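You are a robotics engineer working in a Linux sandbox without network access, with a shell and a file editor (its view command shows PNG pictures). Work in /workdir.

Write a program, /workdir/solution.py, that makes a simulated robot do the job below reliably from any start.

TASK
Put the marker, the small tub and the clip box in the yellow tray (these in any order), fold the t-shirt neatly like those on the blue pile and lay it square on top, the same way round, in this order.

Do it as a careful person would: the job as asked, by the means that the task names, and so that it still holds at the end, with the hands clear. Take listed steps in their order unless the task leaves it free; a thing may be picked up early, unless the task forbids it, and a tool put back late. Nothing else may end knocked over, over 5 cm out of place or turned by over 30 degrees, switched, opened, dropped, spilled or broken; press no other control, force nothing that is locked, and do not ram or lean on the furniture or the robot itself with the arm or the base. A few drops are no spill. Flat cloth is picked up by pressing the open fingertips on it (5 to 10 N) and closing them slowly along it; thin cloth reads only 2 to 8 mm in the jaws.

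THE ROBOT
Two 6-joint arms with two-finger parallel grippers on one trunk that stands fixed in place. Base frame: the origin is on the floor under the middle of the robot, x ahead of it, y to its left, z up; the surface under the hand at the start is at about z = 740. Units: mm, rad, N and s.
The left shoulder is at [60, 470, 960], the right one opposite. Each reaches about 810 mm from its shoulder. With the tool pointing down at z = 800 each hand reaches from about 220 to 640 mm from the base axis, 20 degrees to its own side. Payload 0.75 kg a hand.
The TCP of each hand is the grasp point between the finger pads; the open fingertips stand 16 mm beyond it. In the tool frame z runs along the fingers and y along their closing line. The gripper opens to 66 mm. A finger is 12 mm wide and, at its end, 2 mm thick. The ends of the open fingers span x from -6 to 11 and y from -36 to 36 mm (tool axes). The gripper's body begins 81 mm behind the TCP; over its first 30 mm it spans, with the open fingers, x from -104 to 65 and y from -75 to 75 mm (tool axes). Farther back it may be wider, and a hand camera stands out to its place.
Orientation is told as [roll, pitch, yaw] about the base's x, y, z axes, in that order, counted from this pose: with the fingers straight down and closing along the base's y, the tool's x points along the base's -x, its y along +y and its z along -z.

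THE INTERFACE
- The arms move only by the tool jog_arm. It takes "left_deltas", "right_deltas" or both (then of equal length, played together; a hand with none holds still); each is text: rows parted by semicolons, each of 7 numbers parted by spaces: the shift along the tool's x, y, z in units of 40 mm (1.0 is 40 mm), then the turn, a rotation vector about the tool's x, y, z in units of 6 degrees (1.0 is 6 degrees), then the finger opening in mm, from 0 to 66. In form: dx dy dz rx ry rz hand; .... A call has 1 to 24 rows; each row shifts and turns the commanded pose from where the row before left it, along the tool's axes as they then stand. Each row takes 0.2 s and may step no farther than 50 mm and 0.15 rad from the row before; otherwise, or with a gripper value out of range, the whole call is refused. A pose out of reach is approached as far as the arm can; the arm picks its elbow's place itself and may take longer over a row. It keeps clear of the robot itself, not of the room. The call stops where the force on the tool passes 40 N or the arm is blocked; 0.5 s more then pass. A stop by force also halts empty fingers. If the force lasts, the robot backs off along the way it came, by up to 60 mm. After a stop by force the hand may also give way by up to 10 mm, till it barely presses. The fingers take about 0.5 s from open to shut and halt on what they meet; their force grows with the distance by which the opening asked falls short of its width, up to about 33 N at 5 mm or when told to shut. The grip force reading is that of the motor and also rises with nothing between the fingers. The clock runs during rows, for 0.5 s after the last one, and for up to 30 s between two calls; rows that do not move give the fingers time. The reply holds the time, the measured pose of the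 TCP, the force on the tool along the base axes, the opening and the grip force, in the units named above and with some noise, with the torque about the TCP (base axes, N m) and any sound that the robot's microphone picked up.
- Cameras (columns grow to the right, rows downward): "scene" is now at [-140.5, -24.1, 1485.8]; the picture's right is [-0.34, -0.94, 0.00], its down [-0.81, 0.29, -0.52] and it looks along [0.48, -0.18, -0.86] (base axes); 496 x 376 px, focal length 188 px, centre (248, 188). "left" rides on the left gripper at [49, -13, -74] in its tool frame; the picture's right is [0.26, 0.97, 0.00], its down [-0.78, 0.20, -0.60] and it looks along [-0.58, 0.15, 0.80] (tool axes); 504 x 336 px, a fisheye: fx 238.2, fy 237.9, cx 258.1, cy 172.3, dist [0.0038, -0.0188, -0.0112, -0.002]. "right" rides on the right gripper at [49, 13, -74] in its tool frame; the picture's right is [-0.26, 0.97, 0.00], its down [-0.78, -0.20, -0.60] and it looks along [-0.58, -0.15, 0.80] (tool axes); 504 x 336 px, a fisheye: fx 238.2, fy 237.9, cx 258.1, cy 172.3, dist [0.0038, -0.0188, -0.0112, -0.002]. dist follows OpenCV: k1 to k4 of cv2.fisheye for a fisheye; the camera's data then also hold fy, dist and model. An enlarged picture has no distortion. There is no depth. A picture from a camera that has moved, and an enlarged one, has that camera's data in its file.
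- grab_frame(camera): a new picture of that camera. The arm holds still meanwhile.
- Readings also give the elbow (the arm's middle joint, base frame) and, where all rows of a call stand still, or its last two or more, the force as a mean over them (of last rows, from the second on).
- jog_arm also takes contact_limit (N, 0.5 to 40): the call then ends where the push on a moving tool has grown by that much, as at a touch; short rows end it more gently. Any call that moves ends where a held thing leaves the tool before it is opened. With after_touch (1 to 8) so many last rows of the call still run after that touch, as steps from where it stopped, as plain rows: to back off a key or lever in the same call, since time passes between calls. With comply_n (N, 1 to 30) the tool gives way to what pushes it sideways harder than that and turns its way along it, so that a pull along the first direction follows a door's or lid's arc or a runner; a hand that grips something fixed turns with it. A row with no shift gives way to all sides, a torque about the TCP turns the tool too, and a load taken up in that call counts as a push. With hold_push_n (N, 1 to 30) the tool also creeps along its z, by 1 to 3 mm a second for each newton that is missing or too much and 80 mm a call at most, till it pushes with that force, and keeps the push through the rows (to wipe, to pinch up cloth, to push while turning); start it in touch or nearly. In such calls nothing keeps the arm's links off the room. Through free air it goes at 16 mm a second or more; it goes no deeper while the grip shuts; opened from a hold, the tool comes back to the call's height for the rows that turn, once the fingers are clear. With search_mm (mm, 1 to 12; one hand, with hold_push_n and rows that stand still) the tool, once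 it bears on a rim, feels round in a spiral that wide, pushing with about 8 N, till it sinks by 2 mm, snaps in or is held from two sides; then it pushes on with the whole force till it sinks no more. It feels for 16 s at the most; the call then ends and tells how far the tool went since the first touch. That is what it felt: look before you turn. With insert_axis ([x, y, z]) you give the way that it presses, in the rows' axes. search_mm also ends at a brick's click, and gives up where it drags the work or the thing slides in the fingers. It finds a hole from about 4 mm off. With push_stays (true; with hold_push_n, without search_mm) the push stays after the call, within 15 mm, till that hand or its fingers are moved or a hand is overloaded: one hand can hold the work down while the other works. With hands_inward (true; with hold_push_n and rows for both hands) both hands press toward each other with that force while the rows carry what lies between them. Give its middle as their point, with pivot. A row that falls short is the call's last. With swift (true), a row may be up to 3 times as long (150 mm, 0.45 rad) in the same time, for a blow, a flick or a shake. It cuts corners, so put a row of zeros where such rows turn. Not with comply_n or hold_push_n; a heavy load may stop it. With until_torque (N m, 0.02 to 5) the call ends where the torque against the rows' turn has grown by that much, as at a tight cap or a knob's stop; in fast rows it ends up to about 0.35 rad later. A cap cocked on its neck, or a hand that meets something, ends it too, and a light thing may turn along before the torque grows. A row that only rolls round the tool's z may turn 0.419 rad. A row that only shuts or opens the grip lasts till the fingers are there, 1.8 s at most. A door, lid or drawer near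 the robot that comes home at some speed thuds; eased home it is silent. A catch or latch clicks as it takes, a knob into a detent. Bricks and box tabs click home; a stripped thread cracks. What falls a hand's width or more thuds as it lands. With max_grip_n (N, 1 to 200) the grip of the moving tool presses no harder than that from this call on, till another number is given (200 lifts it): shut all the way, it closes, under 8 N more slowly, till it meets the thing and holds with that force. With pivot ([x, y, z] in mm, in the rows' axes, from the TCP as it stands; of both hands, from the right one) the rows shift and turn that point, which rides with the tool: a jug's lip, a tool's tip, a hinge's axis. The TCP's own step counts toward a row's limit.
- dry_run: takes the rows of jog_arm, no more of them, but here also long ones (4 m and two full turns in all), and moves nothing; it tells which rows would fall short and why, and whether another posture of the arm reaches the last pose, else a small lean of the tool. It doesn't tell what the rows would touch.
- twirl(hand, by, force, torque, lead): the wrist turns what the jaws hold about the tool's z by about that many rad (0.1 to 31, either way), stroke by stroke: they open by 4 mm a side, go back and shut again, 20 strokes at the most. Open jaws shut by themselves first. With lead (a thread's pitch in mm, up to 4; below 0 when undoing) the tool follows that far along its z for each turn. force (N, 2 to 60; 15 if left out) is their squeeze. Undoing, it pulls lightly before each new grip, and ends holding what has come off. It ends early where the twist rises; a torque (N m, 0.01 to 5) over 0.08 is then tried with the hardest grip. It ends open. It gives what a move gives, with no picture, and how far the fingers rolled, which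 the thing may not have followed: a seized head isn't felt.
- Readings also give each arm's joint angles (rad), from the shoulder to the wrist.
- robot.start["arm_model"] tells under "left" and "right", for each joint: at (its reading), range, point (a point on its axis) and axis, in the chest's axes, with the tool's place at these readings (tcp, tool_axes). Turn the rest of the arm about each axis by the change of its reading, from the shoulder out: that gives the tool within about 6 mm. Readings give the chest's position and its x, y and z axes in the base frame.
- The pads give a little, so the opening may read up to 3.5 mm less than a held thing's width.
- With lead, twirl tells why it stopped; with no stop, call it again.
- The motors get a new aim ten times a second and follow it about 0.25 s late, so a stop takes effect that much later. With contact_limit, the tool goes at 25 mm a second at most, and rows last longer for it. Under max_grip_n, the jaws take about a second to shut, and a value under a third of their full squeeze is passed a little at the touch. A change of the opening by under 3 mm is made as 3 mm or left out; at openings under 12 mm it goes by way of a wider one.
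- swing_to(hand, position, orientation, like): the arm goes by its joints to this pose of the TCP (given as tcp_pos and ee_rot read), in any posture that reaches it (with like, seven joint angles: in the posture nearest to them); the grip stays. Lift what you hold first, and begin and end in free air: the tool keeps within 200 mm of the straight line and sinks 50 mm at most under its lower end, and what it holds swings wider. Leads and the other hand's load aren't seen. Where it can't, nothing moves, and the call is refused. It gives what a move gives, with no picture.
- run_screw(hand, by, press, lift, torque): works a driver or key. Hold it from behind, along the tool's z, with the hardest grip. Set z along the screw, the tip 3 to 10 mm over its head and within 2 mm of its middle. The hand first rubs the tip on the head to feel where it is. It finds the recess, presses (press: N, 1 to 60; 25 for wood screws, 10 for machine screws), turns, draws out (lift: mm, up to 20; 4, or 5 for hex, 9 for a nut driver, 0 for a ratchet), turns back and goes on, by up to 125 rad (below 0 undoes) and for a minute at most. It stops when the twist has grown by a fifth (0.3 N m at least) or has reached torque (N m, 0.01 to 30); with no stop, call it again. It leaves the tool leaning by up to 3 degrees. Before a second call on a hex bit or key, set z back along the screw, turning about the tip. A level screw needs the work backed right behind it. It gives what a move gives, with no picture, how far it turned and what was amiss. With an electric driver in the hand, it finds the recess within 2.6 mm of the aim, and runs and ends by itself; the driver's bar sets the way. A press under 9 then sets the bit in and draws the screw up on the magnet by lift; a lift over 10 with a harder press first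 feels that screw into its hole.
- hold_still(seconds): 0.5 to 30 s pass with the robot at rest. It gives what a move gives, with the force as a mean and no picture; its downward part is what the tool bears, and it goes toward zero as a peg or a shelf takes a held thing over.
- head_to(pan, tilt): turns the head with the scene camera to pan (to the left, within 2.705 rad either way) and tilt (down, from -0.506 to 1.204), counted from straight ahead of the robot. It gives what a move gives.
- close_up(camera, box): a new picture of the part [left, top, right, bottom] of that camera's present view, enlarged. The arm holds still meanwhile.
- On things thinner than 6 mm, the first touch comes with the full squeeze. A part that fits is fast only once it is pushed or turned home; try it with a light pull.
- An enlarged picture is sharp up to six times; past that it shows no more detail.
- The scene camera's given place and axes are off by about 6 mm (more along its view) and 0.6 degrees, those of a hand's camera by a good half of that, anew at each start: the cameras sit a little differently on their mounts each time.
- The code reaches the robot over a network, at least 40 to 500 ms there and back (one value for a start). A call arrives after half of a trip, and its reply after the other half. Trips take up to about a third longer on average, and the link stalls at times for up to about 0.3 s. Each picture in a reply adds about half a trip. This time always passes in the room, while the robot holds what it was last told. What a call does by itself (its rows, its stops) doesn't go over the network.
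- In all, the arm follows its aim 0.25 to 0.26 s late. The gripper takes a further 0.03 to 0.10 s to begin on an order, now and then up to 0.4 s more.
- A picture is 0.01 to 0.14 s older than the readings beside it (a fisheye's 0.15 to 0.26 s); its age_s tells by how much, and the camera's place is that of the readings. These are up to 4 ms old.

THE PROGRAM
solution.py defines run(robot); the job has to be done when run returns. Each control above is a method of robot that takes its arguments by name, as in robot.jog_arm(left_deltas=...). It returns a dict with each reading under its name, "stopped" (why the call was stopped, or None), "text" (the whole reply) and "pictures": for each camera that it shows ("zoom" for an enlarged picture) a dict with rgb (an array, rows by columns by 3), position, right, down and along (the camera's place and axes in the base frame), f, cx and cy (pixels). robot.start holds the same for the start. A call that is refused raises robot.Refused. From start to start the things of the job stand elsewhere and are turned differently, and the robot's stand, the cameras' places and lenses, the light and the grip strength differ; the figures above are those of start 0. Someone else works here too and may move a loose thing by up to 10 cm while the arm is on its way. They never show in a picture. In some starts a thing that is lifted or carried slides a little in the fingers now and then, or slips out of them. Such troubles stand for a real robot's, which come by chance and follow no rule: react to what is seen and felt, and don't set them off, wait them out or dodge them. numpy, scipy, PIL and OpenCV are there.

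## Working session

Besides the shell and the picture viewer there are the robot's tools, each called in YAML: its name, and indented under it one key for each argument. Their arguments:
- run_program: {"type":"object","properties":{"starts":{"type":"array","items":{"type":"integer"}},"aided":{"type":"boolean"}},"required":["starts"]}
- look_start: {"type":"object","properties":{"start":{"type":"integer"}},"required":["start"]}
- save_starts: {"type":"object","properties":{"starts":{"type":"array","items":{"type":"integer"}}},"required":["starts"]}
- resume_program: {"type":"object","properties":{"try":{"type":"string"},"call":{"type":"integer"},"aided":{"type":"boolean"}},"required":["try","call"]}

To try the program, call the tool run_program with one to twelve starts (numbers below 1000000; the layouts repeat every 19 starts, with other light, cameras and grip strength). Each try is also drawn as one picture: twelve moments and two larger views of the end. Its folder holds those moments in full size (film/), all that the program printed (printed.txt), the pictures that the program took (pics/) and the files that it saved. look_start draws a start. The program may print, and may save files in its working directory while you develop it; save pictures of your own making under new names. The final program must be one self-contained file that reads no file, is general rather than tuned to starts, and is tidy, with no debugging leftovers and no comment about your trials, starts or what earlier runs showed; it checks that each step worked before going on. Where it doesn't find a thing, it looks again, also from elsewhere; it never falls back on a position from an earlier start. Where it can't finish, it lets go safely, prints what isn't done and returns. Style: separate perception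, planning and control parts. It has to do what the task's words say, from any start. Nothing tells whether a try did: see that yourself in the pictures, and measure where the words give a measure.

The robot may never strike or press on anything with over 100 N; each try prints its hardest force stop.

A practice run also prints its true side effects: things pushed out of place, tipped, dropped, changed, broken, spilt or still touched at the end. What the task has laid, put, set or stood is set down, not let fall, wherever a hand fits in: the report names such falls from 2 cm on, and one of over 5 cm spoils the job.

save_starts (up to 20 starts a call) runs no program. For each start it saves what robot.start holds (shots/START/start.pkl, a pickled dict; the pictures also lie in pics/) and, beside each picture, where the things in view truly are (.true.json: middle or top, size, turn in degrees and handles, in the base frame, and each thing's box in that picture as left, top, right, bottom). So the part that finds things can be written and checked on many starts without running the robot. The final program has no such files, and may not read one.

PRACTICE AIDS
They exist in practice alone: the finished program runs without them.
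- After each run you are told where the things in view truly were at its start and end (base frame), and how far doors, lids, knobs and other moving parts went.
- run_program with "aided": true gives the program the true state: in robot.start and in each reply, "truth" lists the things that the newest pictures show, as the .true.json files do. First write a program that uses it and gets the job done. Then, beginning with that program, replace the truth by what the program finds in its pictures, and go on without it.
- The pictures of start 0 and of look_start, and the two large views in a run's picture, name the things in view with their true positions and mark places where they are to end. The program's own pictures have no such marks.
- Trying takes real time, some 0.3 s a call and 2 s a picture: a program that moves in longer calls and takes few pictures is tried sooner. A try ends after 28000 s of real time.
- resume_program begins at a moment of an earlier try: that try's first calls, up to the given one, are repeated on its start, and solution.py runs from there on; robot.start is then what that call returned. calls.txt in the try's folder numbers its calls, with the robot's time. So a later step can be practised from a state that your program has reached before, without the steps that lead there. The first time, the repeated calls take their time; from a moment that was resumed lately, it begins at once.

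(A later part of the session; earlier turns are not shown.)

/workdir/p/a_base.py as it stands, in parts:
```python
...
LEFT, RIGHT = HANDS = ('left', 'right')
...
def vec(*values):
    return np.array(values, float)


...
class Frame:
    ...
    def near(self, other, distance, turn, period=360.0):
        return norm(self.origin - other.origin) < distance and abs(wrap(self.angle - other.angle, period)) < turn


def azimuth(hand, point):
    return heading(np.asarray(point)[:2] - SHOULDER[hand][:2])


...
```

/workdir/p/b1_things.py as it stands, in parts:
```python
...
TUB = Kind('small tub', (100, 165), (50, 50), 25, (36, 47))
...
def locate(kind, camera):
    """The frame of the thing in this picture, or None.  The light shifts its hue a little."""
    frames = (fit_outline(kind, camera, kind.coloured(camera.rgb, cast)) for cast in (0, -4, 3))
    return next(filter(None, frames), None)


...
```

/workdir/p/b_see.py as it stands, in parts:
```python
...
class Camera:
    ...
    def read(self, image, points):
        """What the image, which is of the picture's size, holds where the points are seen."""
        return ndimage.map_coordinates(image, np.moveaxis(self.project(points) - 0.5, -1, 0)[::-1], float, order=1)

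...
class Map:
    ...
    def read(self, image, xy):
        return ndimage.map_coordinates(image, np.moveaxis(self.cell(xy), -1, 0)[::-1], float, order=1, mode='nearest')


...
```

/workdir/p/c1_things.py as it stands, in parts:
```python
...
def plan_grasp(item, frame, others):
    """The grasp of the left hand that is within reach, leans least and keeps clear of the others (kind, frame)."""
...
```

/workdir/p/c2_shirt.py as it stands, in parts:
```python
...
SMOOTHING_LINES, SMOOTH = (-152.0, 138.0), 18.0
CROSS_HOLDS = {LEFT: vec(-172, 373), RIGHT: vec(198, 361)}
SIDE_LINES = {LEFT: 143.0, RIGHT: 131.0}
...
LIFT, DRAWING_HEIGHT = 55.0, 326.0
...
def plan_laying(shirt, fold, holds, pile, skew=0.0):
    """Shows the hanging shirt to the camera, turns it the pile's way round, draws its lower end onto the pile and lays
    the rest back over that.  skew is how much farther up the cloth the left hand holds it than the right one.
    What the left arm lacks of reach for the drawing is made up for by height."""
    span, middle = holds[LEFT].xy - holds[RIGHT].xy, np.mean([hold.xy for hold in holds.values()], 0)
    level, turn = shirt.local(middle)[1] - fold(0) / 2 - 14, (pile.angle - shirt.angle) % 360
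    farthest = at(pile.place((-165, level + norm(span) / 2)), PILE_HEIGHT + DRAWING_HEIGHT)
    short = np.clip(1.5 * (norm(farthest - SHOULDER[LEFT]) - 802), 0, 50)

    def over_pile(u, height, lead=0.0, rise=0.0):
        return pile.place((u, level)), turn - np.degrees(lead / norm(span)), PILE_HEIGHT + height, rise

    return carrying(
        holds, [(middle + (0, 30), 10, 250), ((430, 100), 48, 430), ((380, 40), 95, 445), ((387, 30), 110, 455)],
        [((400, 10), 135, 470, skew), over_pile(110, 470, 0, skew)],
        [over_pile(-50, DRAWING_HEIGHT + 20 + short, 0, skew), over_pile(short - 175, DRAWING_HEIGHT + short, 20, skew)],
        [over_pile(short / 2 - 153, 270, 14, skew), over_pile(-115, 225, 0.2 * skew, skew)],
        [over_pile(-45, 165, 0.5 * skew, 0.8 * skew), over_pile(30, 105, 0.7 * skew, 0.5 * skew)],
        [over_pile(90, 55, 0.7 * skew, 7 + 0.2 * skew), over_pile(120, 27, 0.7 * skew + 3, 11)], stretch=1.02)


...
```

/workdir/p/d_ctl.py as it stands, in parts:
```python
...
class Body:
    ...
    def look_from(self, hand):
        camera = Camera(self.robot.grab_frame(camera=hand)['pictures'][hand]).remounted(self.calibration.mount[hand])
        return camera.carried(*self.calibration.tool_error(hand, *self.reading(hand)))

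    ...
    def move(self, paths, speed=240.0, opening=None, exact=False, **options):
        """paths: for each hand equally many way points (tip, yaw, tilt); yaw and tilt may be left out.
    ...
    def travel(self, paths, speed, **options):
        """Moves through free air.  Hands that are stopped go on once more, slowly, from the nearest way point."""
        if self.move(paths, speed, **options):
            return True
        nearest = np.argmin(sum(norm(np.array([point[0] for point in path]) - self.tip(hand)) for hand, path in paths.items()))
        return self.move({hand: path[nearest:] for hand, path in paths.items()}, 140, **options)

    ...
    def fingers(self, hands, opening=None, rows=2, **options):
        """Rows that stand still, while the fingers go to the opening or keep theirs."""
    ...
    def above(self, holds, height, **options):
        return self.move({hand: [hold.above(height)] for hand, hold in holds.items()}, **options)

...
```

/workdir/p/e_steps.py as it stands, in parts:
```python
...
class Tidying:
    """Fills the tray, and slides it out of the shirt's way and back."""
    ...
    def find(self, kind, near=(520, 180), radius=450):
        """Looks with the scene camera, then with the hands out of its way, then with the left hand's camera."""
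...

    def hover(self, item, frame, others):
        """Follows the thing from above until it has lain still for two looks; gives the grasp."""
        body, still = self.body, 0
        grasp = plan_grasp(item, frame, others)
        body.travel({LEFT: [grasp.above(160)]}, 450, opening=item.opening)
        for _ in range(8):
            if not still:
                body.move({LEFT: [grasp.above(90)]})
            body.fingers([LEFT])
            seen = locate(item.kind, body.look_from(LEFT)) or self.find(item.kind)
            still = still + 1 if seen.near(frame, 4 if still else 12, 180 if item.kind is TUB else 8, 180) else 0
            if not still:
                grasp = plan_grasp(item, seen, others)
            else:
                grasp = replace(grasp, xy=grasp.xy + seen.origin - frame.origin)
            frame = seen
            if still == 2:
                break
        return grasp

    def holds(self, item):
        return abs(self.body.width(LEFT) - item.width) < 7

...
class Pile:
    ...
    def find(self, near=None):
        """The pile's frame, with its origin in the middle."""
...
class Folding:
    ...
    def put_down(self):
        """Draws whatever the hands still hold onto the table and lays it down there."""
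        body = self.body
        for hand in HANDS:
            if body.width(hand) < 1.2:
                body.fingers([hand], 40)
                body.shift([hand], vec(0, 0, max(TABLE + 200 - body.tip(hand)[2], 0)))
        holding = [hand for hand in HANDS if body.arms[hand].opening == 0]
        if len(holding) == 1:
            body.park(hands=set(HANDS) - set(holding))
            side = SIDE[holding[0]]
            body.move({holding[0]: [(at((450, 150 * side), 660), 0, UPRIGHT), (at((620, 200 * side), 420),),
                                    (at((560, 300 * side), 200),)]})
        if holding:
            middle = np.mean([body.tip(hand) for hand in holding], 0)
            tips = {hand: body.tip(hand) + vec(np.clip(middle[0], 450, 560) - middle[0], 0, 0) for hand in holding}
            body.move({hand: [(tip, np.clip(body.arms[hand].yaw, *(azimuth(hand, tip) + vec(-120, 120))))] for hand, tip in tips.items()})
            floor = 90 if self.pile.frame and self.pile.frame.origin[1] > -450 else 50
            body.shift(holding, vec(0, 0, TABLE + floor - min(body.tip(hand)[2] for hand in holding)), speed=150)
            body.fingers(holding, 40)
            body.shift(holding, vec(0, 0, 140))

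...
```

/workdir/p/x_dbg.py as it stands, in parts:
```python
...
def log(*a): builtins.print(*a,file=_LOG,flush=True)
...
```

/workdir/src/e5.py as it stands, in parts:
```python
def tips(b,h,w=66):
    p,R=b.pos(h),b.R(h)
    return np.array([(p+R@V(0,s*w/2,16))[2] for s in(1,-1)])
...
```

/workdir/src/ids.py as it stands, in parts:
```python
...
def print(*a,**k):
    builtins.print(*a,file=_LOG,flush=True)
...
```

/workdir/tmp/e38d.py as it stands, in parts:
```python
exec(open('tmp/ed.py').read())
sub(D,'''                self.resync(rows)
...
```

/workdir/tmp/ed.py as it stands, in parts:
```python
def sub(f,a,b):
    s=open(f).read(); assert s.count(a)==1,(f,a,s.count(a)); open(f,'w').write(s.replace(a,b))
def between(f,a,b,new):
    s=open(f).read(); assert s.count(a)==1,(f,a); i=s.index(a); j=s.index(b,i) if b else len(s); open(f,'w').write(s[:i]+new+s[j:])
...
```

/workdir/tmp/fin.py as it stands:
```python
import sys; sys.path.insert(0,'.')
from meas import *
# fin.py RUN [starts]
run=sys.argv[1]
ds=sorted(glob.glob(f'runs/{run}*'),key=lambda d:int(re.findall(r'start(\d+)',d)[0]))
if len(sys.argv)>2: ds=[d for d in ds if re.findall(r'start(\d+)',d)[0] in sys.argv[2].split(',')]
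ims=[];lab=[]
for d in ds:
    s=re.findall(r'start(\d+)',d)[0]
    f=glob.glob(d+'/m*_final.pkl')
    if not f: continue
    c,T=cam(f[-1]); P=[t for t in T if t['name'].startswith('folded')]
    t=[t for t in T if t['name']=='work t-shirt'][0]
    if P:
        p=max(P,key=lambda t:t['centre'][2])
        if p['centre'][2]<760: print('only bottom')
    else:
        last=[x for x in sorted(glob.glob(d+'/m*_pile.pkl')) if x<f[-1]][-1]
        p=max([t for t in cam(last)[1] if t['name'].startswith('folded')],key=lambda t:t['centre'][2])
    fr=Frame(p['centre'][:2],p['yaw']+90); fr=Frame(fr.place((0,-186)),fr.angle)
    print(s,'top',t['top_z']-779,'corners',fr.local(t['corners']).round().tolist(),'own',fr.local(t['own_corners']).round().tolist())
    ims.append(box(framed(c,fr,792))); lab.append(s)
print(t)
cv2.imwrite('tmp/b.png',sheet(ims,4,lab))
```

```bash
cd /workdir && cat > tmp/hov.py <<'EOF'
import glob,re,sys
for d in sorted(glob.glob('runs/03[0-8]*')):
    try: T=open(d+'/log.txt').read()
    except: continue
    out=[]
    for m in re.finditer(r'## Tidying.hover \((.*?), F\((.*?),(.*?);(.*?)\).*?\n(.*?)=> hover (.*?)\n',T,re.S):
        calls=[int(x) for x in re.findall(r'#(\d+) t=',m[5])]
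        pat=''.join('m' if 'n=2 {}' not in l else 'f' for l in m[5].split('\n') if ' t=' in l and l.startswith('  #'))
        xy=[float(v) for v in re.search(r'\[(.*?)\]',m[6])[1].replace(',',' ').split()]
        dd=((xy[0]-float(m[2]))**2+(xy[1]-float(m[3]))**2)**.5
        out.append(f'{m[1][:6]}:{len(calls)}:{dd:.0f}')
    print(d[5:],*out)
EOF
python3 tmp/hov.py | awk '{f=0; for(i=2;i<=NF;i++){split($i,a,":"); if(a[2]+0>4||NF>6) f=1} if(f) print}' | head -50; sed -n 1,60p runs/038_start103/log.txt | cut -c1-220
```

```text
031_start67 small :6:71 clip b:4:1 marker:4:3
031_start69 small :6:72 clip b:4:2 marker:4:1
031_start71 small :6:66 clip b:4:2 marker:4:1
031_start72 small :4:1 clip b:4:2 marker:7:3
031_start77 small :4:2 clip b:4:2 marker:4:2 marker:4:2
033_start82 small :4:0 clip b:4:1 marker:7:2
033_start84 small :4:1 clip b:4:2 marker:4:3 marker:4:2
033_start86 small :4:1 clip b:4:1 marker:4:5 marker:4:44
033_start90 small :4:1 clip b:4:2 marker:7:2
037_start100 small :4:2 clip b:4:1 marker:7:8 marker:9:7
037_start97 small :4:0 clip b:4:6 marker:10:3
038_start103 small :4:1 clip b:12:3 marker:4:1
038_start106 small :4:1 clip b:4:2 marker:15:3
038_start108 small :4:1 clip b:4:3 marker:4:2 marker:4:0
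038_start111 small :4:1 clip b:4:2 clip b:4:1 marker:4:4
038_start116 small :4:1 clip b:4:2 clip b:4:11 marker:4:5
## Body.calibrate () call 0 t 0.0 real 0
  #9 t=10.4 r=9 n=5 {'swift': True} L[339. 406. 980.] e[-11.   6.  -5.] a[0. 1. 1.] F[-4. -0. -2.] w66.0 R[ 342. -403.  984.] e[-8. -3. -1.] a[-0.  1. -0.] F[-4. -0. -1.] w66.0 
  #10 t=11.5 r=10 n=2 {} L[340. 404. 979.] e[-10.   4.  -6.] a[0. 1. 0.] F[-5.  1. -1.] w66.0 R[ 343. -400.  984.] e[-7.  0. -1.] a[-0.  1. -0.] F[-4. -1. -2.] w66.0 
  #13 t=13.2 r=13 n=3 {'swift': True} L[549. 307. 985.] e[-1.  7.  0.] a[ 0.  1. -0.] F[-7.  1. -4.] w66.0 R[ 543. -303.  982.] e[-7. -3. -3.] a[-0.  1.  1.] F[-8. -3. -4.] w66.0 
  #14 t=14.2 r=14 n=2 {} L[551. 306. 987.] e[1. 6. 2.] a[ 0.  1. -0.] F[-9.  2. -3.] w66.0 R[ 545. -302.  982.] e[-5. -2. -3.] a[-0.  1.  0.] F[-8. -3. -4.] w66.0 
  #17 t=16.4 r=18 n=5 {'swift': True} L[550. 301. 984.] e[ 0.  1. -1.] a[0. 1. 0.] F[ 4. -0.  2.] w66.0 R[ 548. -301.  983.] e[-2. -1. -2.] a[-0.  1. -0.] F[-6. -3. -1.] w66.0 
  #18 t=17.4 r=18 n=2 {} L[550. 301. 983.] e[ 0.  1. -2.] a[0. 1. 0.] F[ 3. -1.  3.] w66.0 R[ 548. -301.  983.] e[-2. -1. -2.] a[-0.  1. -0.] F[-4. -1. -1.] w66.0 
  #21 t=18.9 r=21 n=2 {'swift': True} L[572. 176. 963.] e[  2.   6. -22.] a[ 2.  3. -0.] F[ 8. -5.  2.] w66.0 R[ 565. -173.  963.] e[ -5.  -3. -22.] a[-2.  3.  0.] F[8. 6. 2.] w66.0 
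  #22 t=19.9 r=22 n=2 {} L[572. 174. 963.] e[  2.   4. -22.] a[ 2.  3. -0.] F[ 9. -6.  2.] w66.0 R[ 566. -173.  963.] e[ -4.  -3. -22.] a[-1.  3.  0.] F[8. 4. 1.] w66.0 
  #25 t=21.8 r=25 n=4 {'swift': True} L[335. 152. 974.] e[  5.   2. -11.] a[ 1.  1. -0.] F[ 5. -5.  1.] w66.0 R[ 332. -147.  972.] e[  2.   3. -13.] a[-1.  1.  0.] F[4. 5. 0.] w66.0 
  #26 t=22.8 r=26 n=2 {} L[333. 153. 974.] e[  3.   3. -11.] a[ 2.  1. -0.] F[ 3. -5. -1.] w66.0 R[ 330. -147.  972.] e[  0.   3. -13.] a[-1.  1.  0.] F[4. 5. 0.] w66.0 
  #29 t=24.6 r=30 n=3 {'swift': True} L[449. 297. 935.] e[-1. -3. -5.] a[ 0.  1. -0.] F[-6.  3. -1.] w66.0 R[ 443. -300.  939.] e[-7. -0. -1.] a[-0.  1.  0.] F[-7. -3. -2.] w66.0 
  #30 t=25.6 r=31 n=2 {} L[450. 298. 935.] e[-0. -2. -5.] a[ 0.  1. -0.] F[-7.  4. -2.] w66.0 R[ 443. -300.  939.] e[-7. -0. -1.] a[-0.  1.  0.] F[-7. -3. -2.] w66.0 
  #33 t=27.2 r=34 n=3 {'swift': True} L[642. 398. 966.] e[-8. -2.  1.] a[0. 2. 0.] F[-8.  1. -2.] w66.0 R[ 641. -401.  963.] e[-9. -1. -2.] a[-0.  2. -0.] F[-9. -1. -2.] w66.0 
  #34 t=28.3 r=35 n=2 {} L[645. 398. 966.] e[-5. -2.  1.] a[0. 1. 0.] F[-6.  1. -1.] w66.0 R[ 644. -401.  963.] e[-6. -1. -2.] a[-0.  2. -0.] F[-8. -1. -2.] w66.0 
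  #37 t=35.4 r=51 n=4 {'swift': True} L[342. 476. 971.] e[ 2. -4. -9.] a[-0.  1. -0.] F[4. 0. 0.] w66.0 R[ 346. -479.  973.] e[ 6.  1. -7.] a[-0.  1. -0.] F[5. 0. 1.] w66.0 
=> calibrate None
## Tidying.fill () call 37 t 35.4 real 51
## Tidying.put_in  call 38 t 35.4 real 52
## Tidying.hover (small tub, F(507,242;-67.1), dict_items([(Kind(name='tray', hues=(34, 60), size=(220, 150), corner=10, heights=(2, 30))) call 38 t 35.4 real 52
  #39 t=37.4 r=53 n=4 {'swift': True} L[498. 244. 901.] e[-10.   3.   1.] a[0. 1. 0.] F[-5.  2. -1.] w66.0 
  #40 t=38.4 r=54 n=2 {} L[503. 241. 835.] e[-4. -1.  5.] a[0. 0. 0.] F[ 1. -1.  1.] w66.0 
  #41 t=39.5 r=55 n=2 {} L[503. 241. 833.] e[-4. -1.  3.] a[0. 0. 0.] F[ 1. -0.  2.] w66.0 
  #43 t=40.9 r=56 n=2 {} L[503. 241. 833.] e[-4. -1.  3.] a[0. 0. 0.] F[ 1. -0.  2.] w66.0 
=> hover Grasp(xy=array([508.3, 242.2]), yaw=np.float64(-27.09553518373168), shift=np.float64(0.0),
  #45 t=42.0 r=58 n=1 {} L[506. 241. 814.] e[-3. -1.  5.] a[0. 0. 0.] F[ 1. -1.  2.] w66.0 
  #46 t=42.8 r=58 n=1 {} L[508. 244. 807.] e[ 0.  2. -2.] a[ 0.  0. -0.] F[ 0. -0.  2.] w66.0 
  #47 t=44.1 r=59 n=3 {} L[508. 244. 752.] e[ 0.  2. -4.] a[ 0.  0. -0.] F[ 2. -1.  2.] w66.0 
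  #48 t=45.9 r=60 n=1 {'max_grip_n': 15} L[509. 244. 751.] e[ 1.  2. -5.] a[ 0.  0. -0.] F[ 2. -0.  6.] w49.2 
  #49 t=47.2 r=61 n=3 {} L[501. 249. 801.] e[ -7.   7. -30.] a[ 1.  3. -0.] F[ 0.  0. -2.] w49.2 
## Tidying.find (tray) call 49 t 47.2 real 61
=> find F(349,146;-0.2)
  #51 t=49.1 r=63 n=5 {} L[326. 208. 808.] e[  2.   7. -18.] a[1. 1. 0.] F[ 4. -4. -2.] w49.2 
  #52 t=50.1 r=64 n=2 {} L[327. 203. 789.] e[ 2.  1. -4.] a[-0. -0.  0.] F[ 0. -1.  1.] w49.2 
  #53 t=51.0 r=65 n=1 {} L[324. 203. 789.] e[ 0.  1. -4.] a[ 0.  0. -0.] F[-0.  1.  0.] w49.2 
  #54 t=51.8 r=66 n=1 {} L[321. 204. 789.] e[-4.  2. -5.] a[ 1.  1. -0.] F[ 0.  1. -2.] w49.2 
  #55 t=53.2 r=67 n=4 {} L[324. 201. 759.] e[-0. -1.  6.] a[ 0.  0. -0.] F[ 1. -1.  2.] w49.2 
  #56 t=54.1 r=67 n=1 {} L[325. 201. 754.] e[ 0. -1.  1.] a[-0. -0. -0.] F[-1. -0.  8.] w49.2 
  #57 t=55.3 r=69 n=2 {} L[325. 202. 753.] e[ 1.  0. -0.] a[-0.  0.  0.] F[ 1. -2.  2.] w63.2 
  #58 t=56.8 r=70 n=4 {} L[322. 207. 863.] e[ -2.   5. -17.] a[ 1.  2. -0.] F[-0.  0. -4.] w63.2 
  #59 t=58.0 r=71 n=3 {'swift': True} L[337. 471. 965.] e[ -3.  -9. -15.] a[-0.  2. -1.] F[-0.  0. -3.] w63.2 
=> put_in None
## Tidying.put_in  call 60 t 58.0 real 72
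## Tidying.hover (clip box, F(495,83;-37.2), dict_items([(Kind(name='tray', hues=(34, 60), size=(220, 150), corner=10, heights=(2, 30))) call 60 t 58.0 real 72
  #61 t=60.6 r=74 n=6 {'swift': True} L[493.  85. 895.] e[-2.  3. -5.] a[1. 1. 0.] F[-7.  8. -1.] w63.2 
  #62 t=61.6 r=74 n=2 {} L[492.  86. 834.] e[-3.  3.  4.] a[0. 0. 0.] F[ 2. -2.  2.] w63.2 
  #63 t=62.6 r=75 n=2 {} L[492.  86. 833.] e[-3.  3.  3.] a[0. 0. 0.] F[ 1. -2.  0.] w63.2 
  #65 t=67.6 r=79 n=20 {} L[496.  91. 825.] e[-2.  3. -5.] a[ 1.  1. -0.] F[-8.  8. -2.] w63.2 
  #66 t=68.7 r=79 n=2 {} L[496.  90. 826.] e[-2.  3. -4.] a[ 1.  1. -0.] F[-7.  7. -0.] w63.2 
  #68 t=73.8 r=83 n=21 {} L[494.  85. 826.] e[-2.  1. -4.] a[1. 1. 0.] F[-3.  2.  1.] w63.2 
  #69 t=74.9 r=85 n=2 {} L[494.  85. 826.] e[-2.  2. -4.] a[ 1.  1. -0.] F[-3.  4.  1.] w63.2 
  #71 t=79.8 r=91 n=20 {} L[497.  92. 822.] e[-2.  4. -8.] a[ 1.  1. -0.] F[ 2. -2.  1.] w63.2 
  #72 t=80.9 r=92 n=2 {} L[497.  92. 822.] e[-2.  4. -8.] a[ 1.  1. -0.] F[0. 1. 1.] w63.2 
  #74 t=85.8 r=96 n=20 {} L[493.  85. 823.] e[-3.  2. -7.] a[1. 1. 0.] F[-8.  5. -1.] w63.2 
  #75 t=86.9 r=97 n=2 {} L[493.  85. 824.] e[-3.  2. -6.] a[1. 1. 0.] F[-8.  6. -2.] w63.2 
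  #77 t=88.3 r=99 n=2 {} L[493.  85. 824.] e[-3.  2. -6.] a[1. 1. 0.] F[-6.  6. -0.] w63.2 
=> hover Grasp(xy=array([497.5,  83.7]), yaw=np.float64(-130.84872920863057), shift=np.float64(0.0)
  #79 t=89.6 r=100 n=2 {} L[495.  86. 793.] e[-2.  2.  3.] a[ 1.  0. -0.] F[ 1. -2.  2.] w63.2 
  #80 t=90.5 r=101 n=1 {} L[497.  85. 787.] e[-0.  2. -3.] a[ 0.  0. -0.] F[-1.  1.  1.] w63.2 
  #81 t=91.3 r=102 n=1 {} L[498.  85. 784.] e[ 0.  1. -6.] a[-0.  0.  0.] F[ 4. -3.  2.] w63.2 
```

```bash
cd /workdir && cat > tmp/e39.py <<'EOF'
exec(open('tmp/ed.py').read())
sub(C,"CROSS_HOLDS = {LEFT: vec(-172, 373), RIGHT: vec(198, 361)}","CROSS_HOLDS = {LEFT: vec(-172, 377), RIGHT: vec(198, 366)}")
sub(C,"over_pile(short - 175, DRAWING_HEIGHT + short, 20, skew)","over_pile(short - 172, DRAWING_HEIGHT + short, 20, skew)")
sub(C,"[over_pile(short / 2 - 153, 270, 14, skew), over_pile(-115, 225,","[over_pile(short / 2 - 150, 270, 14, skew), over_pile(-112, 225,")
sub(C,"[over_pile(-45, 165, 0.5 * skew, 0.8 * skew), over_pile(30, 105,","[over_pile(-42, 165, 0.5 * skew, 0.8 * skew), over_pile(33, 105,")
sub(C,"[over_pile(90, 55, 0.7 * skew, 7 + 0.2 * skew), over_pile(120, 27,","[over_pile(92, 55, 0.7 * skew, 7 + 0.2 * skew), over_pile(122, 27,")
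between(E,"    def hover(self, item, frame, others):","    def holds(self, item):",'''    def hover(self, item, frame, others):
        """Goes over the thing, and gives the grasp as the hand's camera corrects it."""
        body = self.body
        grasp = plan_grasp(item, frame, others)
        body.travel({LEFT: [grasp.above(160)]}, 450, opening=item.opening)
        for _ in range(4):
            body.move({LEFT: [grasp.above(90)]})
            body.fingers([LEFT])
            seen = locate(item.kind, body.look_from(LEFT)) or self.find(item.kind)
            if seen.near(frame, 12, 180 if item.kind is TUB else 8, 180):
                return replace(grasp, xy=grasp.xy + seen.origin - frame.origin)
            frame, grasp = seen, plan_grasp(item, seen, others)
        return grasp

''')
sub(E,"""            body.move({hand: [(tip, np.clip(body.arms[hand].yaw, *(azimuth(hand, tip) + vec(-120, 120))))] for hand, tip in tips.items()})
""","""            yaws = {hand: np.clip(body.arms[hand].yaw, *(azimuth(hand, tip) + vec(-120, 120))) for hand, tip in tips.items()}
            body.move({hand: [(tips[hand], yaws[hand])] for hand in holding})
""")
EOF
python3 tmp/e39.py && ./mk.sh a_base.py b_see.py b1_things.py b2_cloth.py c_plan.py c1_things.py c2_shirt.py d_ctl.py e_steps.py x_dbg.py x_var.py && timeout 500 python3 mock.py 7 2>&1 | tail -5; mkdir -p old/p039 && cp p/*.py old/p039/
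```

```text
push (F(438,-188;-21.0), F(562,-740;10.0), 82.0) -> F(421,-268;-3.1) contact [143.  62.]
push (F(421,-268;-3.1), F(562,-740;10.0), 1000) -> F(450,-429;23.8) contact [143.  46.]
push (F(450,-429;23.8), F(562,-740;10.0), 1000) -> F(515,-582;21.9) contact [143.  -3.]
push (F(515,-582;21.9), F(562,-740;10.0), 1000) -> F(562,-740;11.4) contact [143. -18.]
7 ok 274
```

run_program:
  starts: [113,114,115,118,119,120,121,122,123,130,135,136]
  aided: true

```text
start 113: the program ran to its end; ended at 324 s after 259 calls; force stops 0; side effects: none; picture: runs/039_start113/film.png
truly, at the start (base frame, mm): marker middle [638.0, 176.0, 750.0], turned -93.0 degrees; yellow tray top [364.0, 160.0, 744.0], turned -82.0 degrees; small tub middle [515.0, 228.0, 763.0], turned -81.0 degrees; clip box middle [498.0, 129.0, 754.0], turned -105.0 degrees; work t-shirt middle [543.0, -171.0, 757.0], its own corners (two of the hem, then the upper outer ends) [[769.0, -449.0, 742.0], [292.0, -436.0, 742.0], [457.0, 14.0, 743.0], [637.0, 0.0, 741.0]], the middle of its top edge [566.0, -48.0, 776.0], 49% lying open; yellow tray middle [364.0, 160.0, 755.0], turned -82.0 degrees
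truly, at the end (base frame, mm): marker middle [402.0, 172.0, 754.0], turned -83.0 degrees; yellow tray top [365.0, 160.0, 744.0], turned -82.0 degrees; small tub middle [335.0, 212.0, 767.0], turned -97.0 degrees; clip box middle [352.0, 110.0, 758.0], turned -84.0 degrees; work t-shirt middle [561.0, -731.0, 790.0], its own corners (two of the hem, then the upper outer ends) [[699.0, -660.0, 781.0], [670.0, -728.0, 781.0], [615.0, -686.0, 780.0], [633.0, -768.0, 790.0]], the middle of its top edge [745.0, -704.0, 781.0], 30% lying open; folded blue t-shirt middle [573.0, -726.0, 769.0], turned -85.0 degrees; folded blue t-shirt middle [588.0, -719.0, 749.0], turned -87.0 degrees

start 114: the program ran to its end; ended at 373 s after 253 calls; force stops 0; side effects: none; picture: runs/039_start114/film.png
truly, at the start (base frame, mm): marker middle [644.0, 165.0, 750.0], turned -50.0 degrees; yellow tray top [347.0, 167.0, 744.0], turned -89.0 degrees; small tub middle [491.0, 227.0, 763.0], turned -79.0 degrees; clip box middle [515.0, 84.0, 754.0], turned -105.0 degrees; work t-shirt middle [543.0, -171.0, 757.0], its own corners (two of the hem, then the upper outer ends) [[769.0, -450.0, 742.0], [291.0, -436.0, 742.0], [457.0, 14.0, 743.0], [637.0, -1.0, 741.0]], the middle of its top edge [566.0, -48.0, 776.0], 49% lying open; yellow tray middle [347.0, 167.0, 755.0], turned -89.0 degrees
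truly, at the end (base frame, mm): marker middle [392.0, 171.0, 754.0], turned -92.0 degrees; yellow tray top [350.0, 169.0, 744.0], turned -90.0 degrees; small tub middle [322.0, 225.0, 767.0], turned -94.0 degrees; clip box middle [327.0, 125.0, 758.0], turned -89.0 degrees; work t-shirt middle [505.0, -748.0, 789.0], its own corners (two of the hem, then the upper outer ends) [[634.0, -701.0, 789.0], [638.0, -802.0, 781.0], [569.0, -713.0, 780.0], [567.0, -791.0, 785.0]], the middle of its top edge [693.0, -743.0, 781.0], 31% lying open; yellow tray middle [350.0, 169.0, 755.0], turned -90.0 degrees; folded blue t-shirt middle [512.0, -747.0, 769.0], turned -92.0 degrees; folded blue t-shirt middle [528.0, -751.0, 749.0], turned -94.0 degrees

start 115: the program ran to its end; ended at 318 s after 275 calls; force stops 0; side effects: none; picture: runs/039_start115/film.png
truly, at the start (base frame, mm): marker middle [595.0, 174.0, 750.0], turned -111.0 degrees; yellow tray top [355.0, 155.0, 744.0], turned -85.0 degrees; small tub middle [504.0, 221.0, 763.0], turned -73.0 degrees; clip box middle [508.0, 70.0, 754.0], turned -90.0 degrees; work t-shirt middle [543.0, -171.0, 757.0], its own corners (two of the hem, then the upper outer ends) [[769.0, -450.0, 742.0], [291.0, -436.0, 742.0], [457.0, 14.0, 743.0], [637.0, -1.0, 741.0]], the middle of its top edge [566.0, -48.0, 776.0], 49% lying open; yellow tray middle [355.0, 155.0, 755.0], turned -85.0 degrees
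truly, at the end (base frame, mm): marker middle [388.0, 157.0, 754.0], turned -86.0 degrees; yellow tray top [351.0, 155.0, 744.0], turned -86.0 degrees; small tub middle [313.0, 207.0, 767.0], turned -92.0 degrees; clip box middle [330.0, 106.0, 758.0], turned -85.0 degrees; work t-shirt middle [545.0, -752.0, 789.0], its own corners (two of the hem, then the upper outer ends) [[639.0, -714.0, 786.0], [654.0, -771.0, 785.0], [608.0, -691.0, 780.0], [617.0, -794.0, 789.0]], the middle of its top edge [747.0, -715.0, 781.0], 31% lying open; yellow tray middle [351.0, 155.0, 755.0], turned -86.0 degrees; folded blue t-shirt middle [568.0, -745.0, 769.0], turned -81.0 degrees; folded blue t-shirt middle [582.0, -733.0, 749.0], turned -84.0 degrees

start 118: the program ran to its end; ended at 310 s after 250 calls; force stops 0; side effects: none; picture: runs/039_start118/film.png
truly, at the start (base frame, mm): marker middle [609.0, 145.0, 750.0], turned -73.0 degrees; yellow tray top [362.0, 210.0, 744.0], turned -90.0 degrees; small tub middle [505.0, 238.0, 763.0], turned -73.0 degrees; clip box middle [497.0, 127.0, 754.0], turned -101.0 degrees; work t-shirt middle [543.0, -171.0, 757.0], its own corners (two of the hem, then the upper outer ends) [[769.0, -450.0, 742.0], [291.0, -436.0, 742.0], [457.0, 14.0, 743.0], [637.0, -1.0, 741.0]], the middle of its top edge [566.0, -48.0, 776.0], 49% lying open; yellow tray middle [362.0, 210.0, 755.0], turned -90.0 degrees
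truly, at the end (base frame, mm): marker middle [412.0, 216.0, 754.0], turned -90.0 degrees; yellow tray top [371.0, 213.0, 744.0], turned -88.0 degrees; small tub middle [344.0, 267.0, 767.0], turned -82.0 degrees; clip box middle [349.0, 164.0, 758.0], turned -88.0 degrees; work t-shirt middle [544.0, -735.0, 790.0], its own corners (two of the hem, then the upper outer ends) [[659.0, -654.0, 783.0], [671.0, -747.0, 782.0], [606.0, -684.0, 780.0], [617.0, -768.0, 787.0]], the middle of its top edge [728.0, -689.0, 781.0], 31% lying open; yellow tray middle [371.0, 213.0, 755.0], turned -88.0 degrees; folded blue t-shirt middle [555.0, -729.0, 769.0], turned -80.0 degrees; folded blue t-shirt middle [569.0, -718.0, 749.0], turned -82.0 degrees

start 119: the program ran to its end; ended at 443 s after 284 calls; force stops 1, the hardest at 40 N; side effects: none; picture: runs/039_start119/film.png
truly, at the start (base frame, mm): marker middle [654.0, 100.0, 750.0], turned -79.0 degrees; yellow tray top [372.0, 147.0, 744.0], turned -89.0 degrees; small tub middle [512.0, 208.0, 763.0], turned -58.0 degrees; clip box middle [518.0, 118.0, 754.0], turned -90.0 degrees; work t-shirt middle [543.0, -171.0, 757.0], its own corners (two of the hem, then the upper outer ends) [[769.0, -450.0, 742.0], [291.0, -436.0, 742.0], [457.0, 14.0, 743.0], [637.0, -1.0, 741.0]], the middle of its top edge [566.0, -48.0, 776.0], 49% lying open; yellow tray middle [372.0, 147.0, 755.0], turned -89.0 degrees
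truly, at the end (base frame, mm): marker middle [413.0, 154.0, 754.0], turned -93.0 degrees; yellow tray top [372.0, 147.0, 744.0], turned -90.0 degrees; small tub middle [343.0, 199.0, 767.0], turned -79.0 degrees; clip box middle [350.0, 103.0, 758.0], turned -88.0 degrees; work t-shirt middle [537.0, -699.0, 789.0], its own corners (two of the hem, then the upper outer ends) [[687.0, -638.0, 784.0], [635.0, -738.0, 786.0], [633.0, -672.0, 780.0], [582.0, -754.0, 789.0]], the middle of its top edge [727.0, -718.0, 781.0], 31% lying open; folded blue t-shirt middle [543.0, -702.0, 769.0], turned -100.0 degrees; folded blue t-shirt middle [558.0, -706.0, 749.0], turned -102.0 degrees; yellow tray middle [372.0, 147.0, 755.0], turned -90.0 degrees

start 120: the program ran to its end; ended at 403 s after 264 calls; force stops 0; side effects: none; picture: runs/039_start120/film.png
truly, at the start (base frame, mm): marker middle [624.0, 192.0, 750.0], turned -71.0 degrees; yellow tray top [365.0, 190.0, 744.0], turned -90.0 degrees; small tub middle [505.0, 253.0, 763.0], turned -78.0 degrees; clip box middle [510.0, 139.0, 754.0], turned -102.0 degrees; work t-shirt middle [543.0, -171.0, 757.0], its own corners (two of the hem, then the upper outer ends) [[769.0, -450.0, 742.0], [291.0, -436.0, 742.0], [457.0, 14.0, 743.0], [637.0, -1.0, 741.0]], the middle of its top edge [566.0, -48.0, 776.0], 49% lying open; yellow tray middle [365.0, 190.0, 755.0], turned -90.0 degrees
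truly, at the end (base frame, mm): marker middle [411.0, 189.0, 754.0], turned -92.0 degrees; yellow tray top [371.0, 187.0, 744.0], turned -90.0 degrees; small tub middle [345.0, 242.0, 767.0], turned -92.0 degrees; clip box middle [348.0, 144.0, 758.0], turned -90.0 degrees; work t-shirt middle [582.0, -760.0, 789.0], its own corners (two of the hem, then the upper outer ends) [[710.0, -641.0, 782.0], [676.0, -758.0, 787.0], [634.0, -705.0, 780.0], [645.0, -791.0, 789.0]], the middle of its top edge [769.0, -703.0, 781.0], 31% lying open; yellow tray middle [371.0, 187.0, 755.0], turned -90.0 degrees; folded blue t-shirt middle [596.0, -754.0, 769.0], turned -77.0 degrees

start 121: the program ran to its end; ended at 346 s after 266 calls; force stops 0; side effects: none; picture: runs/039_start121/film.png
truly, at the start (base frame, mm): marker middle [575.0, 169.0, 750.0], turned -88.0 degrees; yellow tray top [344.0, 221.0, 744.0], turned -91.0 degrees; small tub middle [502.0, 232.0, 763.0], turned -48.0 degrees; clip box middle [497.0, 105.0, 754.0], turned -74.0 degrees; work t-shirt middle [543.0, -171.0, 757.0], its own corners (two of the hem, then the upper outer ends) [[769.0, -450.0, 742.0], [291.0, -436.0, 742.0], [457.0, 14.0, 743.0], [637.0, -1.0, 741.0]], the middle of its top edge [566.0, -48.0, 776.0], 49% lying open; yellow tray middle [344.0, 221.0, 755.0], turned -91.0 degrees
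truly, at the end (base frame, mm): marker middle [385.0, 222.0, 754.0], turned -91.0 degrees; yellow tray top [352.0, 219.0, 744.0], turned -91.0 degrees; small tub middle [328.0, 271.0, 767.0], turned -51.0 degrees; clip box middle [329.0, 173.0, 758.0], turned -90.0 degrees; work t-shirt middle [520.0, -754.0, 790.0], its own corners (two of the hem, then the upper outer ends) [[617.0, -660.0, 785.0], [619.0, -775.0, 782.0], [593.0, -724.0, 780.0], [585.0, -804.0, 789.0]], the middle of its top edge [719.0, -748.0, 781.0], 31% lying open; yellow tray middle [352.0, 219.0, 755.0], turned -91.0 degrees; folded blue t-shirt middle [537.0, -755.0, 769.0], turned -94.0 degrees; folded blue t-shirt middle [555.0, -762.0, 749.0], turned -96.0 degrees

start 122: the program ran to its end; ended at 324 s after 259 calls; force stops 0; side effects: none; picture: runs/039_start122/film.png
truly, at the start (base frame, mm): marker middle [607.0, 118.0, 750.0], turned -75.0 degrees; yellow tray top [351.0, 147.0, 744.0], turned -90.0 degrees; small tub middle [510.0, 242.0, 763.0], turned -72.0 degrees; clip box middle [497.0, 83.0, 754.0], turned -129.0 degrees; work t-shirt middle [543.0, -171.0, 757.0], its own corners (two of the hem, then the upper outer ends) [[769.0, -449.0, 742.0], [292.0, -436.0, 742.0], [457.0, 14.0, 743.0], [637.0, 0.0, 741.0]], the middle of its top edge [566.0, -48.0, 776.0], 49% lying open; yellow tray middle [351.0, 147.0, 755.0], turned -90.0 degrees
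truly, at the end (base frame, mm): marker middle [386.0, 151.0, 754.0], turned -94.0 degrees; yellow tray top [349.0, 149.0, 744.0], turned -91.0 degrees; small tub middle [322.0, 202.0, 767.0], turned -89.0 degrees; clip box middle [322.0, 107.0, 758.0], turned -92.0 degrees; work t-shirt middle [606.0, -736.0, 789.0], its own corners (two of the hem, then the upper outer ends) [[748.0, -704.0, 784.0], [700.0, -788.0, 789.0], [686.0, -713.0, 780.0], [656.0, -795.0, 789.0]], the middle of its top edge [797.0, -781.0, 781.0], 32% lying open; yellow tray middle [349.0, 149.0, 755.0], turned -91.0 degrees; folded blue t-shirt middle [624.0, -734.0, 769.0], turned -106.0 degrees

start 123: the program ran to its end; ended at 315 s after 253 calls; force stops 0; side effects: none; picture: runs/039_start123/film.png
truly, at the start (base frame, mm): marker middle [611.0, 139.0, 750.0], turned -60.0 degrees; yellow tray top [363.0, 180.0, 744.0], turned -95.0 degrees; small tub middle [508.0, 205.0, 763.0], turned -96.0 degrees; clip box middle [517.0, 125.0, 754.0], turned -87.0 degrees; work t-shirt middle [543.0, -171.0, 757.0], its own corners (two of the hem, then the upper outer ends) [[769.0, -450.0, 742.0], [291.0, -436.0, 742.0], [457.0, 14.0, 743.0], [637.0, -1.0, 741.0]], the middle of its top edge [566.0, -48.0, 776.0], 49% lying open; yellow tray middle [363.0, 180.0, 755.0], turned -95.0 degrees
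truly, at the end (base frame, mm): marker middle [392.0, 181.0, 754.0], turned -95.0 degrees; yellow tray top [355.0, 183.0, 744.0], turned -95.0 degrees; small tub middle [330.0, 240.0, 767.0], turned -105.0 degrees; clip box middle [328.0, 140.0, 758.0], turned -96.0 degrees; work t-shirt middle [518.0, -718.0, 789.0], its own corners (two of the hem, then the upper outer ends) [[627.0, -701.0, 785.0], [636.0, -791.0, 782.0], [589.0, -682.0, 780.0], [565.0, -773.0, 791.0]], the middle of its top edge [711.0, -752.0, 781.0], 31% lying open; folded blue t-shirt middle [534.0, -719.0, 769.0], turned -100.0 degrees; yellow tray middle [355.0, 183.0, 755.0], turned -95.0 degrees; folded blue t-shirt middle [549.0, -720.0, 749.0], turned -103.0 degrees

start 130: the program ran to its end; ended at 350 s after 247 calls; force stops 0; side effects: none; picture: runs/039_start130/film.png
truly, at the start (base frame, mm): marker middle [680.0, 153.0, 750.0], turned -58.0 degrees; yellow tray top [363.0, 206.0, 744.0], turned -96.0 degrees; small tub middle [499.0, 218.0, 763.0], turned -67.0 degrees; clip box middle [495.0, 97.0, 754.0], turned -103.0 degrees; work t-shirt middle [543.0, -171.0, 757.0], its own corners (two of the hem, then the upper outer ends) [[769.0, -449.0, 742.0], [292.0, -436.0, 742.0], [457.0, 14.0, 743.0], [637.0, 0.0, 741.0]], the middle of its top edge [566.0, -48.0, 776.0], 49% lying open; yellow tray middle [363.0, 206.0, 755.0], turned -96.0 degrees
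truly, at the end (base frame, mm): marker middle [404.0, 208.0, 754.0], turned -98.0 degrees; yellow tray top [367.0, 211.0, 744.0], turned -97.0 degrees; small tub middle [348.0, 265.0, 767.0], turned -73.0 degrees; clip box middle [338.0, 168.0, 758.0], turned -95.0 degrees; work t-shirt middle [555.0, -743.0, 789.0], its own corners (two of the hem, then the upper outer ends) [[661.0, -656.0, 784.0], [657.0, -749.0, 787.0], [609.0, -690.0, 780.0], [638.0, -766.0, 792.0]], the middle of its top edge [744.0, -686.0, 781.0], 32% lying open; yellow tray middle [367.0, 211.0, 755.0], turned -97.0 degrees; folded blue t-shirt middle [575.0, -737.0, 769.0], turned -75.0 degrees; folded blue t-shirt middle [587.0, -729.0, 749.0], turned -78.0 degrees

start 135: the program ran to its end; ended at 374 s after 256 calls; force stops 0; side effects: none; picture: runs/039_start135/film.png
truly, at the start (base frame, mm): marker middle [660.0, 170.0, 750.0], turned -77.0 degrees; yellow tray top [356.0, 161.0, 744.0], turned -94.0 degrees; small tub middle [513.0, 242.0, 763.0], turned -73.0 degrees; clip box middle [518.0, 136.0, 754.0], turned -93.0 degrees; work t-shirt middle [543.0, -171.0, 757.0], its own corners (two of the hem, then the upper outer ends) [[769.0, -450.0, 742.0], [291.0, -436.0, 742.0], [457.0, 14.0, 743.0], [637.0, -1.0, 741.0]], the middle of its top edge [566.0, -48.0, 776.0], 49% lying open; yellow tray middle [356.0, 161.0, 755.0], turned -94.0 degrees
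truly, at the end (base frame, mm): marker middle [390.0, 160.0, 754.0], turned -98.0 degrees; yellow tray top [353.0, 162.0, 744.0], turned -95.0 degrees; small tub middle [328.0, 216.0, 767.0], turned -89.0 degrees; clip box middle [325.0, 120.0, 758.0], turned -94.0 degrees; work t-shirt middle [538.0, -740.0, 789.0], its own corners (two of the hem, then the upper outer ends) [[678.0, -654.0, 781.0], [651.0, -785.0, 783.0], [593.0, -703.0, 780.0], [602.0, -770.0, 794.0]], the middle of its top edge [725.0, -724.0, 781.0], 31% lying open; yellow tray middle [353.0, 162.0, 755.0], turned -95.0 degrees; folded blue t-shirt middle [549.0, -734.0, 769.0], turned -88.0 degrees; folded blue t-shirt middle [567.0, -732.0, 749.0], turned -90.0 degrees

start 136: the program ran to its end; ended at 351 s after 252 calls; force stops 0; side effects: none; picture: runs/039_start136/film.png
truly, at the start (base frame, mm): marker middle [569.0, 117.0, 750.0], turned -92.0 degrees; yellow tray top [346.0, 233.0, 744.0], turned -90.0 degrees; small tub middle [494.0, 239.0, 763.0], turned -80.0 degrees; clip box middle [497.0, 126.0, 754.0], turned -131.0 degrees; work t-shirt middle [543.0, -171.0, 757.0], its own corners (two of the hem, then the upper outer ends) [[769.0, -450.0, 742.0], [291.0, -436.0, 742.0], [457.0, 14.0, 743.0], [637.0, -1.0, 741.0]], the middle of its top edge [566.0, -48.0, 776.0], 49% lying open; yellow tray middle [346.0, 233.0, 755.0], turned -90.0 degrees
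truly, at the end (base frame, mm): marker middle [387.0, 234.0, 754.0], turned -91.0 degrees; yellow tray top [347.0, 231.0, 744.0], turned -90.0 degrees; small tub middle [323.0, 257.0, 767.0], turned -87.0 degrees; clip box middle [323.0, 187.0, 758.0], turned -87.0 degrees; work t-shirt middle [588.0, -725.0, 790.0], its own corners (two of the hem, then the upper outer ends) [[705.0, -608.0, 784.0], [691.0, -710.0, 789.0], [656.0, -659.0, 780.0], [661.0, -755.0, 789.0]], the middle of its top edge [773.0, -674.0, 780.0], 31% lying open; yellow tray middle [347.0, 231.0, 755.0], turned -90.0 degrees; folded blue t-shirt middle [593.0, -716.0, 769.0], turned -78.0 degrees; folded blue t-shirt middle [607.0, -708.0, 749.0], turned -80.0 degrees
```

```bash
cd /workdir; cat runs/039*/printed.txt; python3 tmp/fin.py 039 | cut -c1-200; python3 tmp/lv.py 039; grep -h -i "stop" runs/039_start119/log.txt | cut -c1-250
```

```text
113 top 38.0 corners [[-144.0, 359.0], [-148.0, 28.0], [148.0, 32.0], [142.0, 358.0]] own [[55.0, 54.0], [-10.0, 88.0], [37.0, 140.0], [-47.0, 130.0]]
114 top 39.0 corners [[-138.0, 348.0], [-145.0, 23.0], [151.0, 20.0], [141.0, 357.0]] own [[53.0, 64.0], [-48.0, 57.0], [38.0, 130.0], [-41.0, 128.0]]
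115 top 48.0 corners [[-143.0, 371.0], [-142.0, 24.0], [141.0, 29.0], [142.0, 375.0]] own [[20.0, 111.0], [-39.0, 104.0], [47.0, 138.0], [-56.0, 145.0]]
118 top 38.0 corners [[-138.0, 364.0], [-148.0, 22.0], [146.0, 31.0], [144.0, 360.0]] own [[56.0, 70.0], [-37.0, 74.0], [36.0, 128.0], [-49.0, 132.0]]
119 top 44.0 corners [[-134.0, 351.0], [-143.0, 17.0], [154.0, 22.0], [146.0, 352.0]] own [[87.0, 54.0], [-20.0, 88.0], [45.0, 101.0], [-45.0, 138.0]]
120 top 56.0 corners [[-141.0, 366.0], [-146.0, 29.0], [153.0, 26.0], [145.0, 357.0]] own [[85.0, 48.0], [-23.0, 110.0], [38.0, 137.0], [-46.0, 148.0]]
121 top 47.0 corners [[-137.0, 367.0], [-136.0, 28.0], [152.0, 34.0], [144.0, 367.0]] own [[102.0, 113.0], [-14.0, 103.0], [35.0, 132.0], [-45.0, 134.0]]
122 top 39.0 corners [[-131.0, 373.0], [-150.0, 23.0], [151.0, 29.0], [141.0, 371.0]] own [[67.0, 74.0], [-27.0, 96.0], [40.0, 131.0], [-46.0, 137.0]]
123 top 44.0 corners [[-144.0, 357.0], [-146.0, 23.0], [145.0, 24.0], [148.0, 373.0]] own [[34.0, 96.0], [-52.0, 72.0], [46.0, 138.0], [-48.0, 145.0]]
130 top 43.0 corners [[-133.0, 374.0], [-150.0, 34.0], [149.0, 26.0], [146.0, 375.0]] own [[57.0, 83.0], [-34.0, 109.0], [37.0, 141.0], [-45.0, 132.0]]
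135 top 39.0 corners [[-147.0, 360.0], [-151.0, 30.0], [154.0, 31.0], [137.0, 363.0]] own [[79.0, 54.0], [-53.0, 85.0], [32.0, 141.0], [-34.0, 134.0]]
136 top 38.0 corners [[-137.0, 358.0], [-141.0, 9.0], [147.0, 25.0], [134.0, 359.0]] own [[83.0, 54.0], [-14.0, 88.0], [45.0, 113.0], [-51.0, 128.0]]
{'name': 'work t-shirt', 'centre': [433.0, -205.0, 790.0], 'corners': [[232.0, -272.0, 798.0], [559.0, -395.0, 791.0], [643.0, -119.0, 800.0], [324.0, -17.0, 792.0]], 'top_z': 817.0, 'own_corners': [[
0 039_start114 near [348. 357.] far [23. 20.] neck [14.  6.] pile est [1. 2.] moved [ 0. -0.] edge 380.0 380 380 skew -7.1 w ('4.6', '6.3') laid [ -6. -22.] -2.8
1 039_start115 near [371. 375.] far [24. 29.] neck [4. 8.] pile est [1. 3.] moved [-0.  0.] edge 389.1 388 390 skew 17.6 w ('5.0', '5.8') laid [-14.8 -19.7] -3.2
2 039_start135 near [360. 363.] far [30. 31.] neck [ 8. 10.] pile est [2. 4.] moved [-0.  0.] edge 380.1 378 382 skew -9.1 w ('3.6', '7.3') laid [ -0.6 -15.7] -0.0
3 039_start136 near [358. 359.] far [ 9. 25.] neck [6. 2.] pile est [5. 1.] moved [-0.  0.] edge 386.6 393 381 skew -7.9 w ('3.8', '7.5') laid [  2.1 -27.5] 1.4
4 039_start118 near [364. 360.] far [22. 31.] neck [11. 10.] pile est [1. 0.] moved [-0.  0.] edge 382.0 380 384 skew 0.3 w ('4.4', '6.3') laid [-10.9 -14.6] -3.3
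5 039_start119 near [351. 352.] far [17. 22.] neck [16.  2.] pile est [-0.  1.] moved [-0.  0.] edge 387.2 390 384 skew -4.6 w ('4.7', '6.1') laid [  6.7 -27. ] 0.4
6 039_start120 near [366. 357.] far [29. 26.] neck [14.  6.] pile est [2. 1.] moved [-0.  0.] edge 383.0 387 379 skew 5.4 w ('5.8', '7.0') laid [ 31.5 -23.5] 7.1
7 039_start121 near [367. 367.] far [28. 34.] neck [22.  6.] pile est [3. 1.] moved [-0.  0.] edge 374.8 372 377 skew -4.5 w ('6.0', '6.0') laid [  9.3 -13.3] 0.5
8 039_start122 near [373. 371.] far [23. 29.] neck [9. 7.] pile est [0. 2.] moved [-0.  0.] edge 385.0 385 385 skew -2.9 w ('5.0', '6.3') laid [ -0.7 -16.4] -0.0
9 039_start123 near [357. 373.] far [23. 24.] neck [-0.  6.] pile est [4. 0.] moved [-0.  0.] edge 383.0 376 390 skew 15.2 w ('5.1', '5.9') laid [-18.2 -20.5] -4.0
16 039_start130 near [374. 375.] far [34. 26.] neck [ 7. 11.] pile est [5. 5.] moved [-0.  0.] edge 383.0 383 383 skew -1.9 w ('5.0', '7.3') laid [ -6.  -17.4] -3.4
18 039_start113 near [359. 358.] far [28. 32.] neck [ 8. 13.] pile est [-0.  0.] moved [-0.  0.] edge 374.8 376 374 skew -7.6 w ('4.4', '7.0') laid [ -2.6 -16.2] -1.4
  #236 t=367.1 r=1572 n=8 {} L[396. -61. 749.] e[0. 0. 0.] a[0. 0. 0.] F[-2.  4.  0.] w65.6 stopped in row 7 (left hand): the force on the tool passed its limit at 40 N (the readings are from after the stop); the commanded pose is now the measured on
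```

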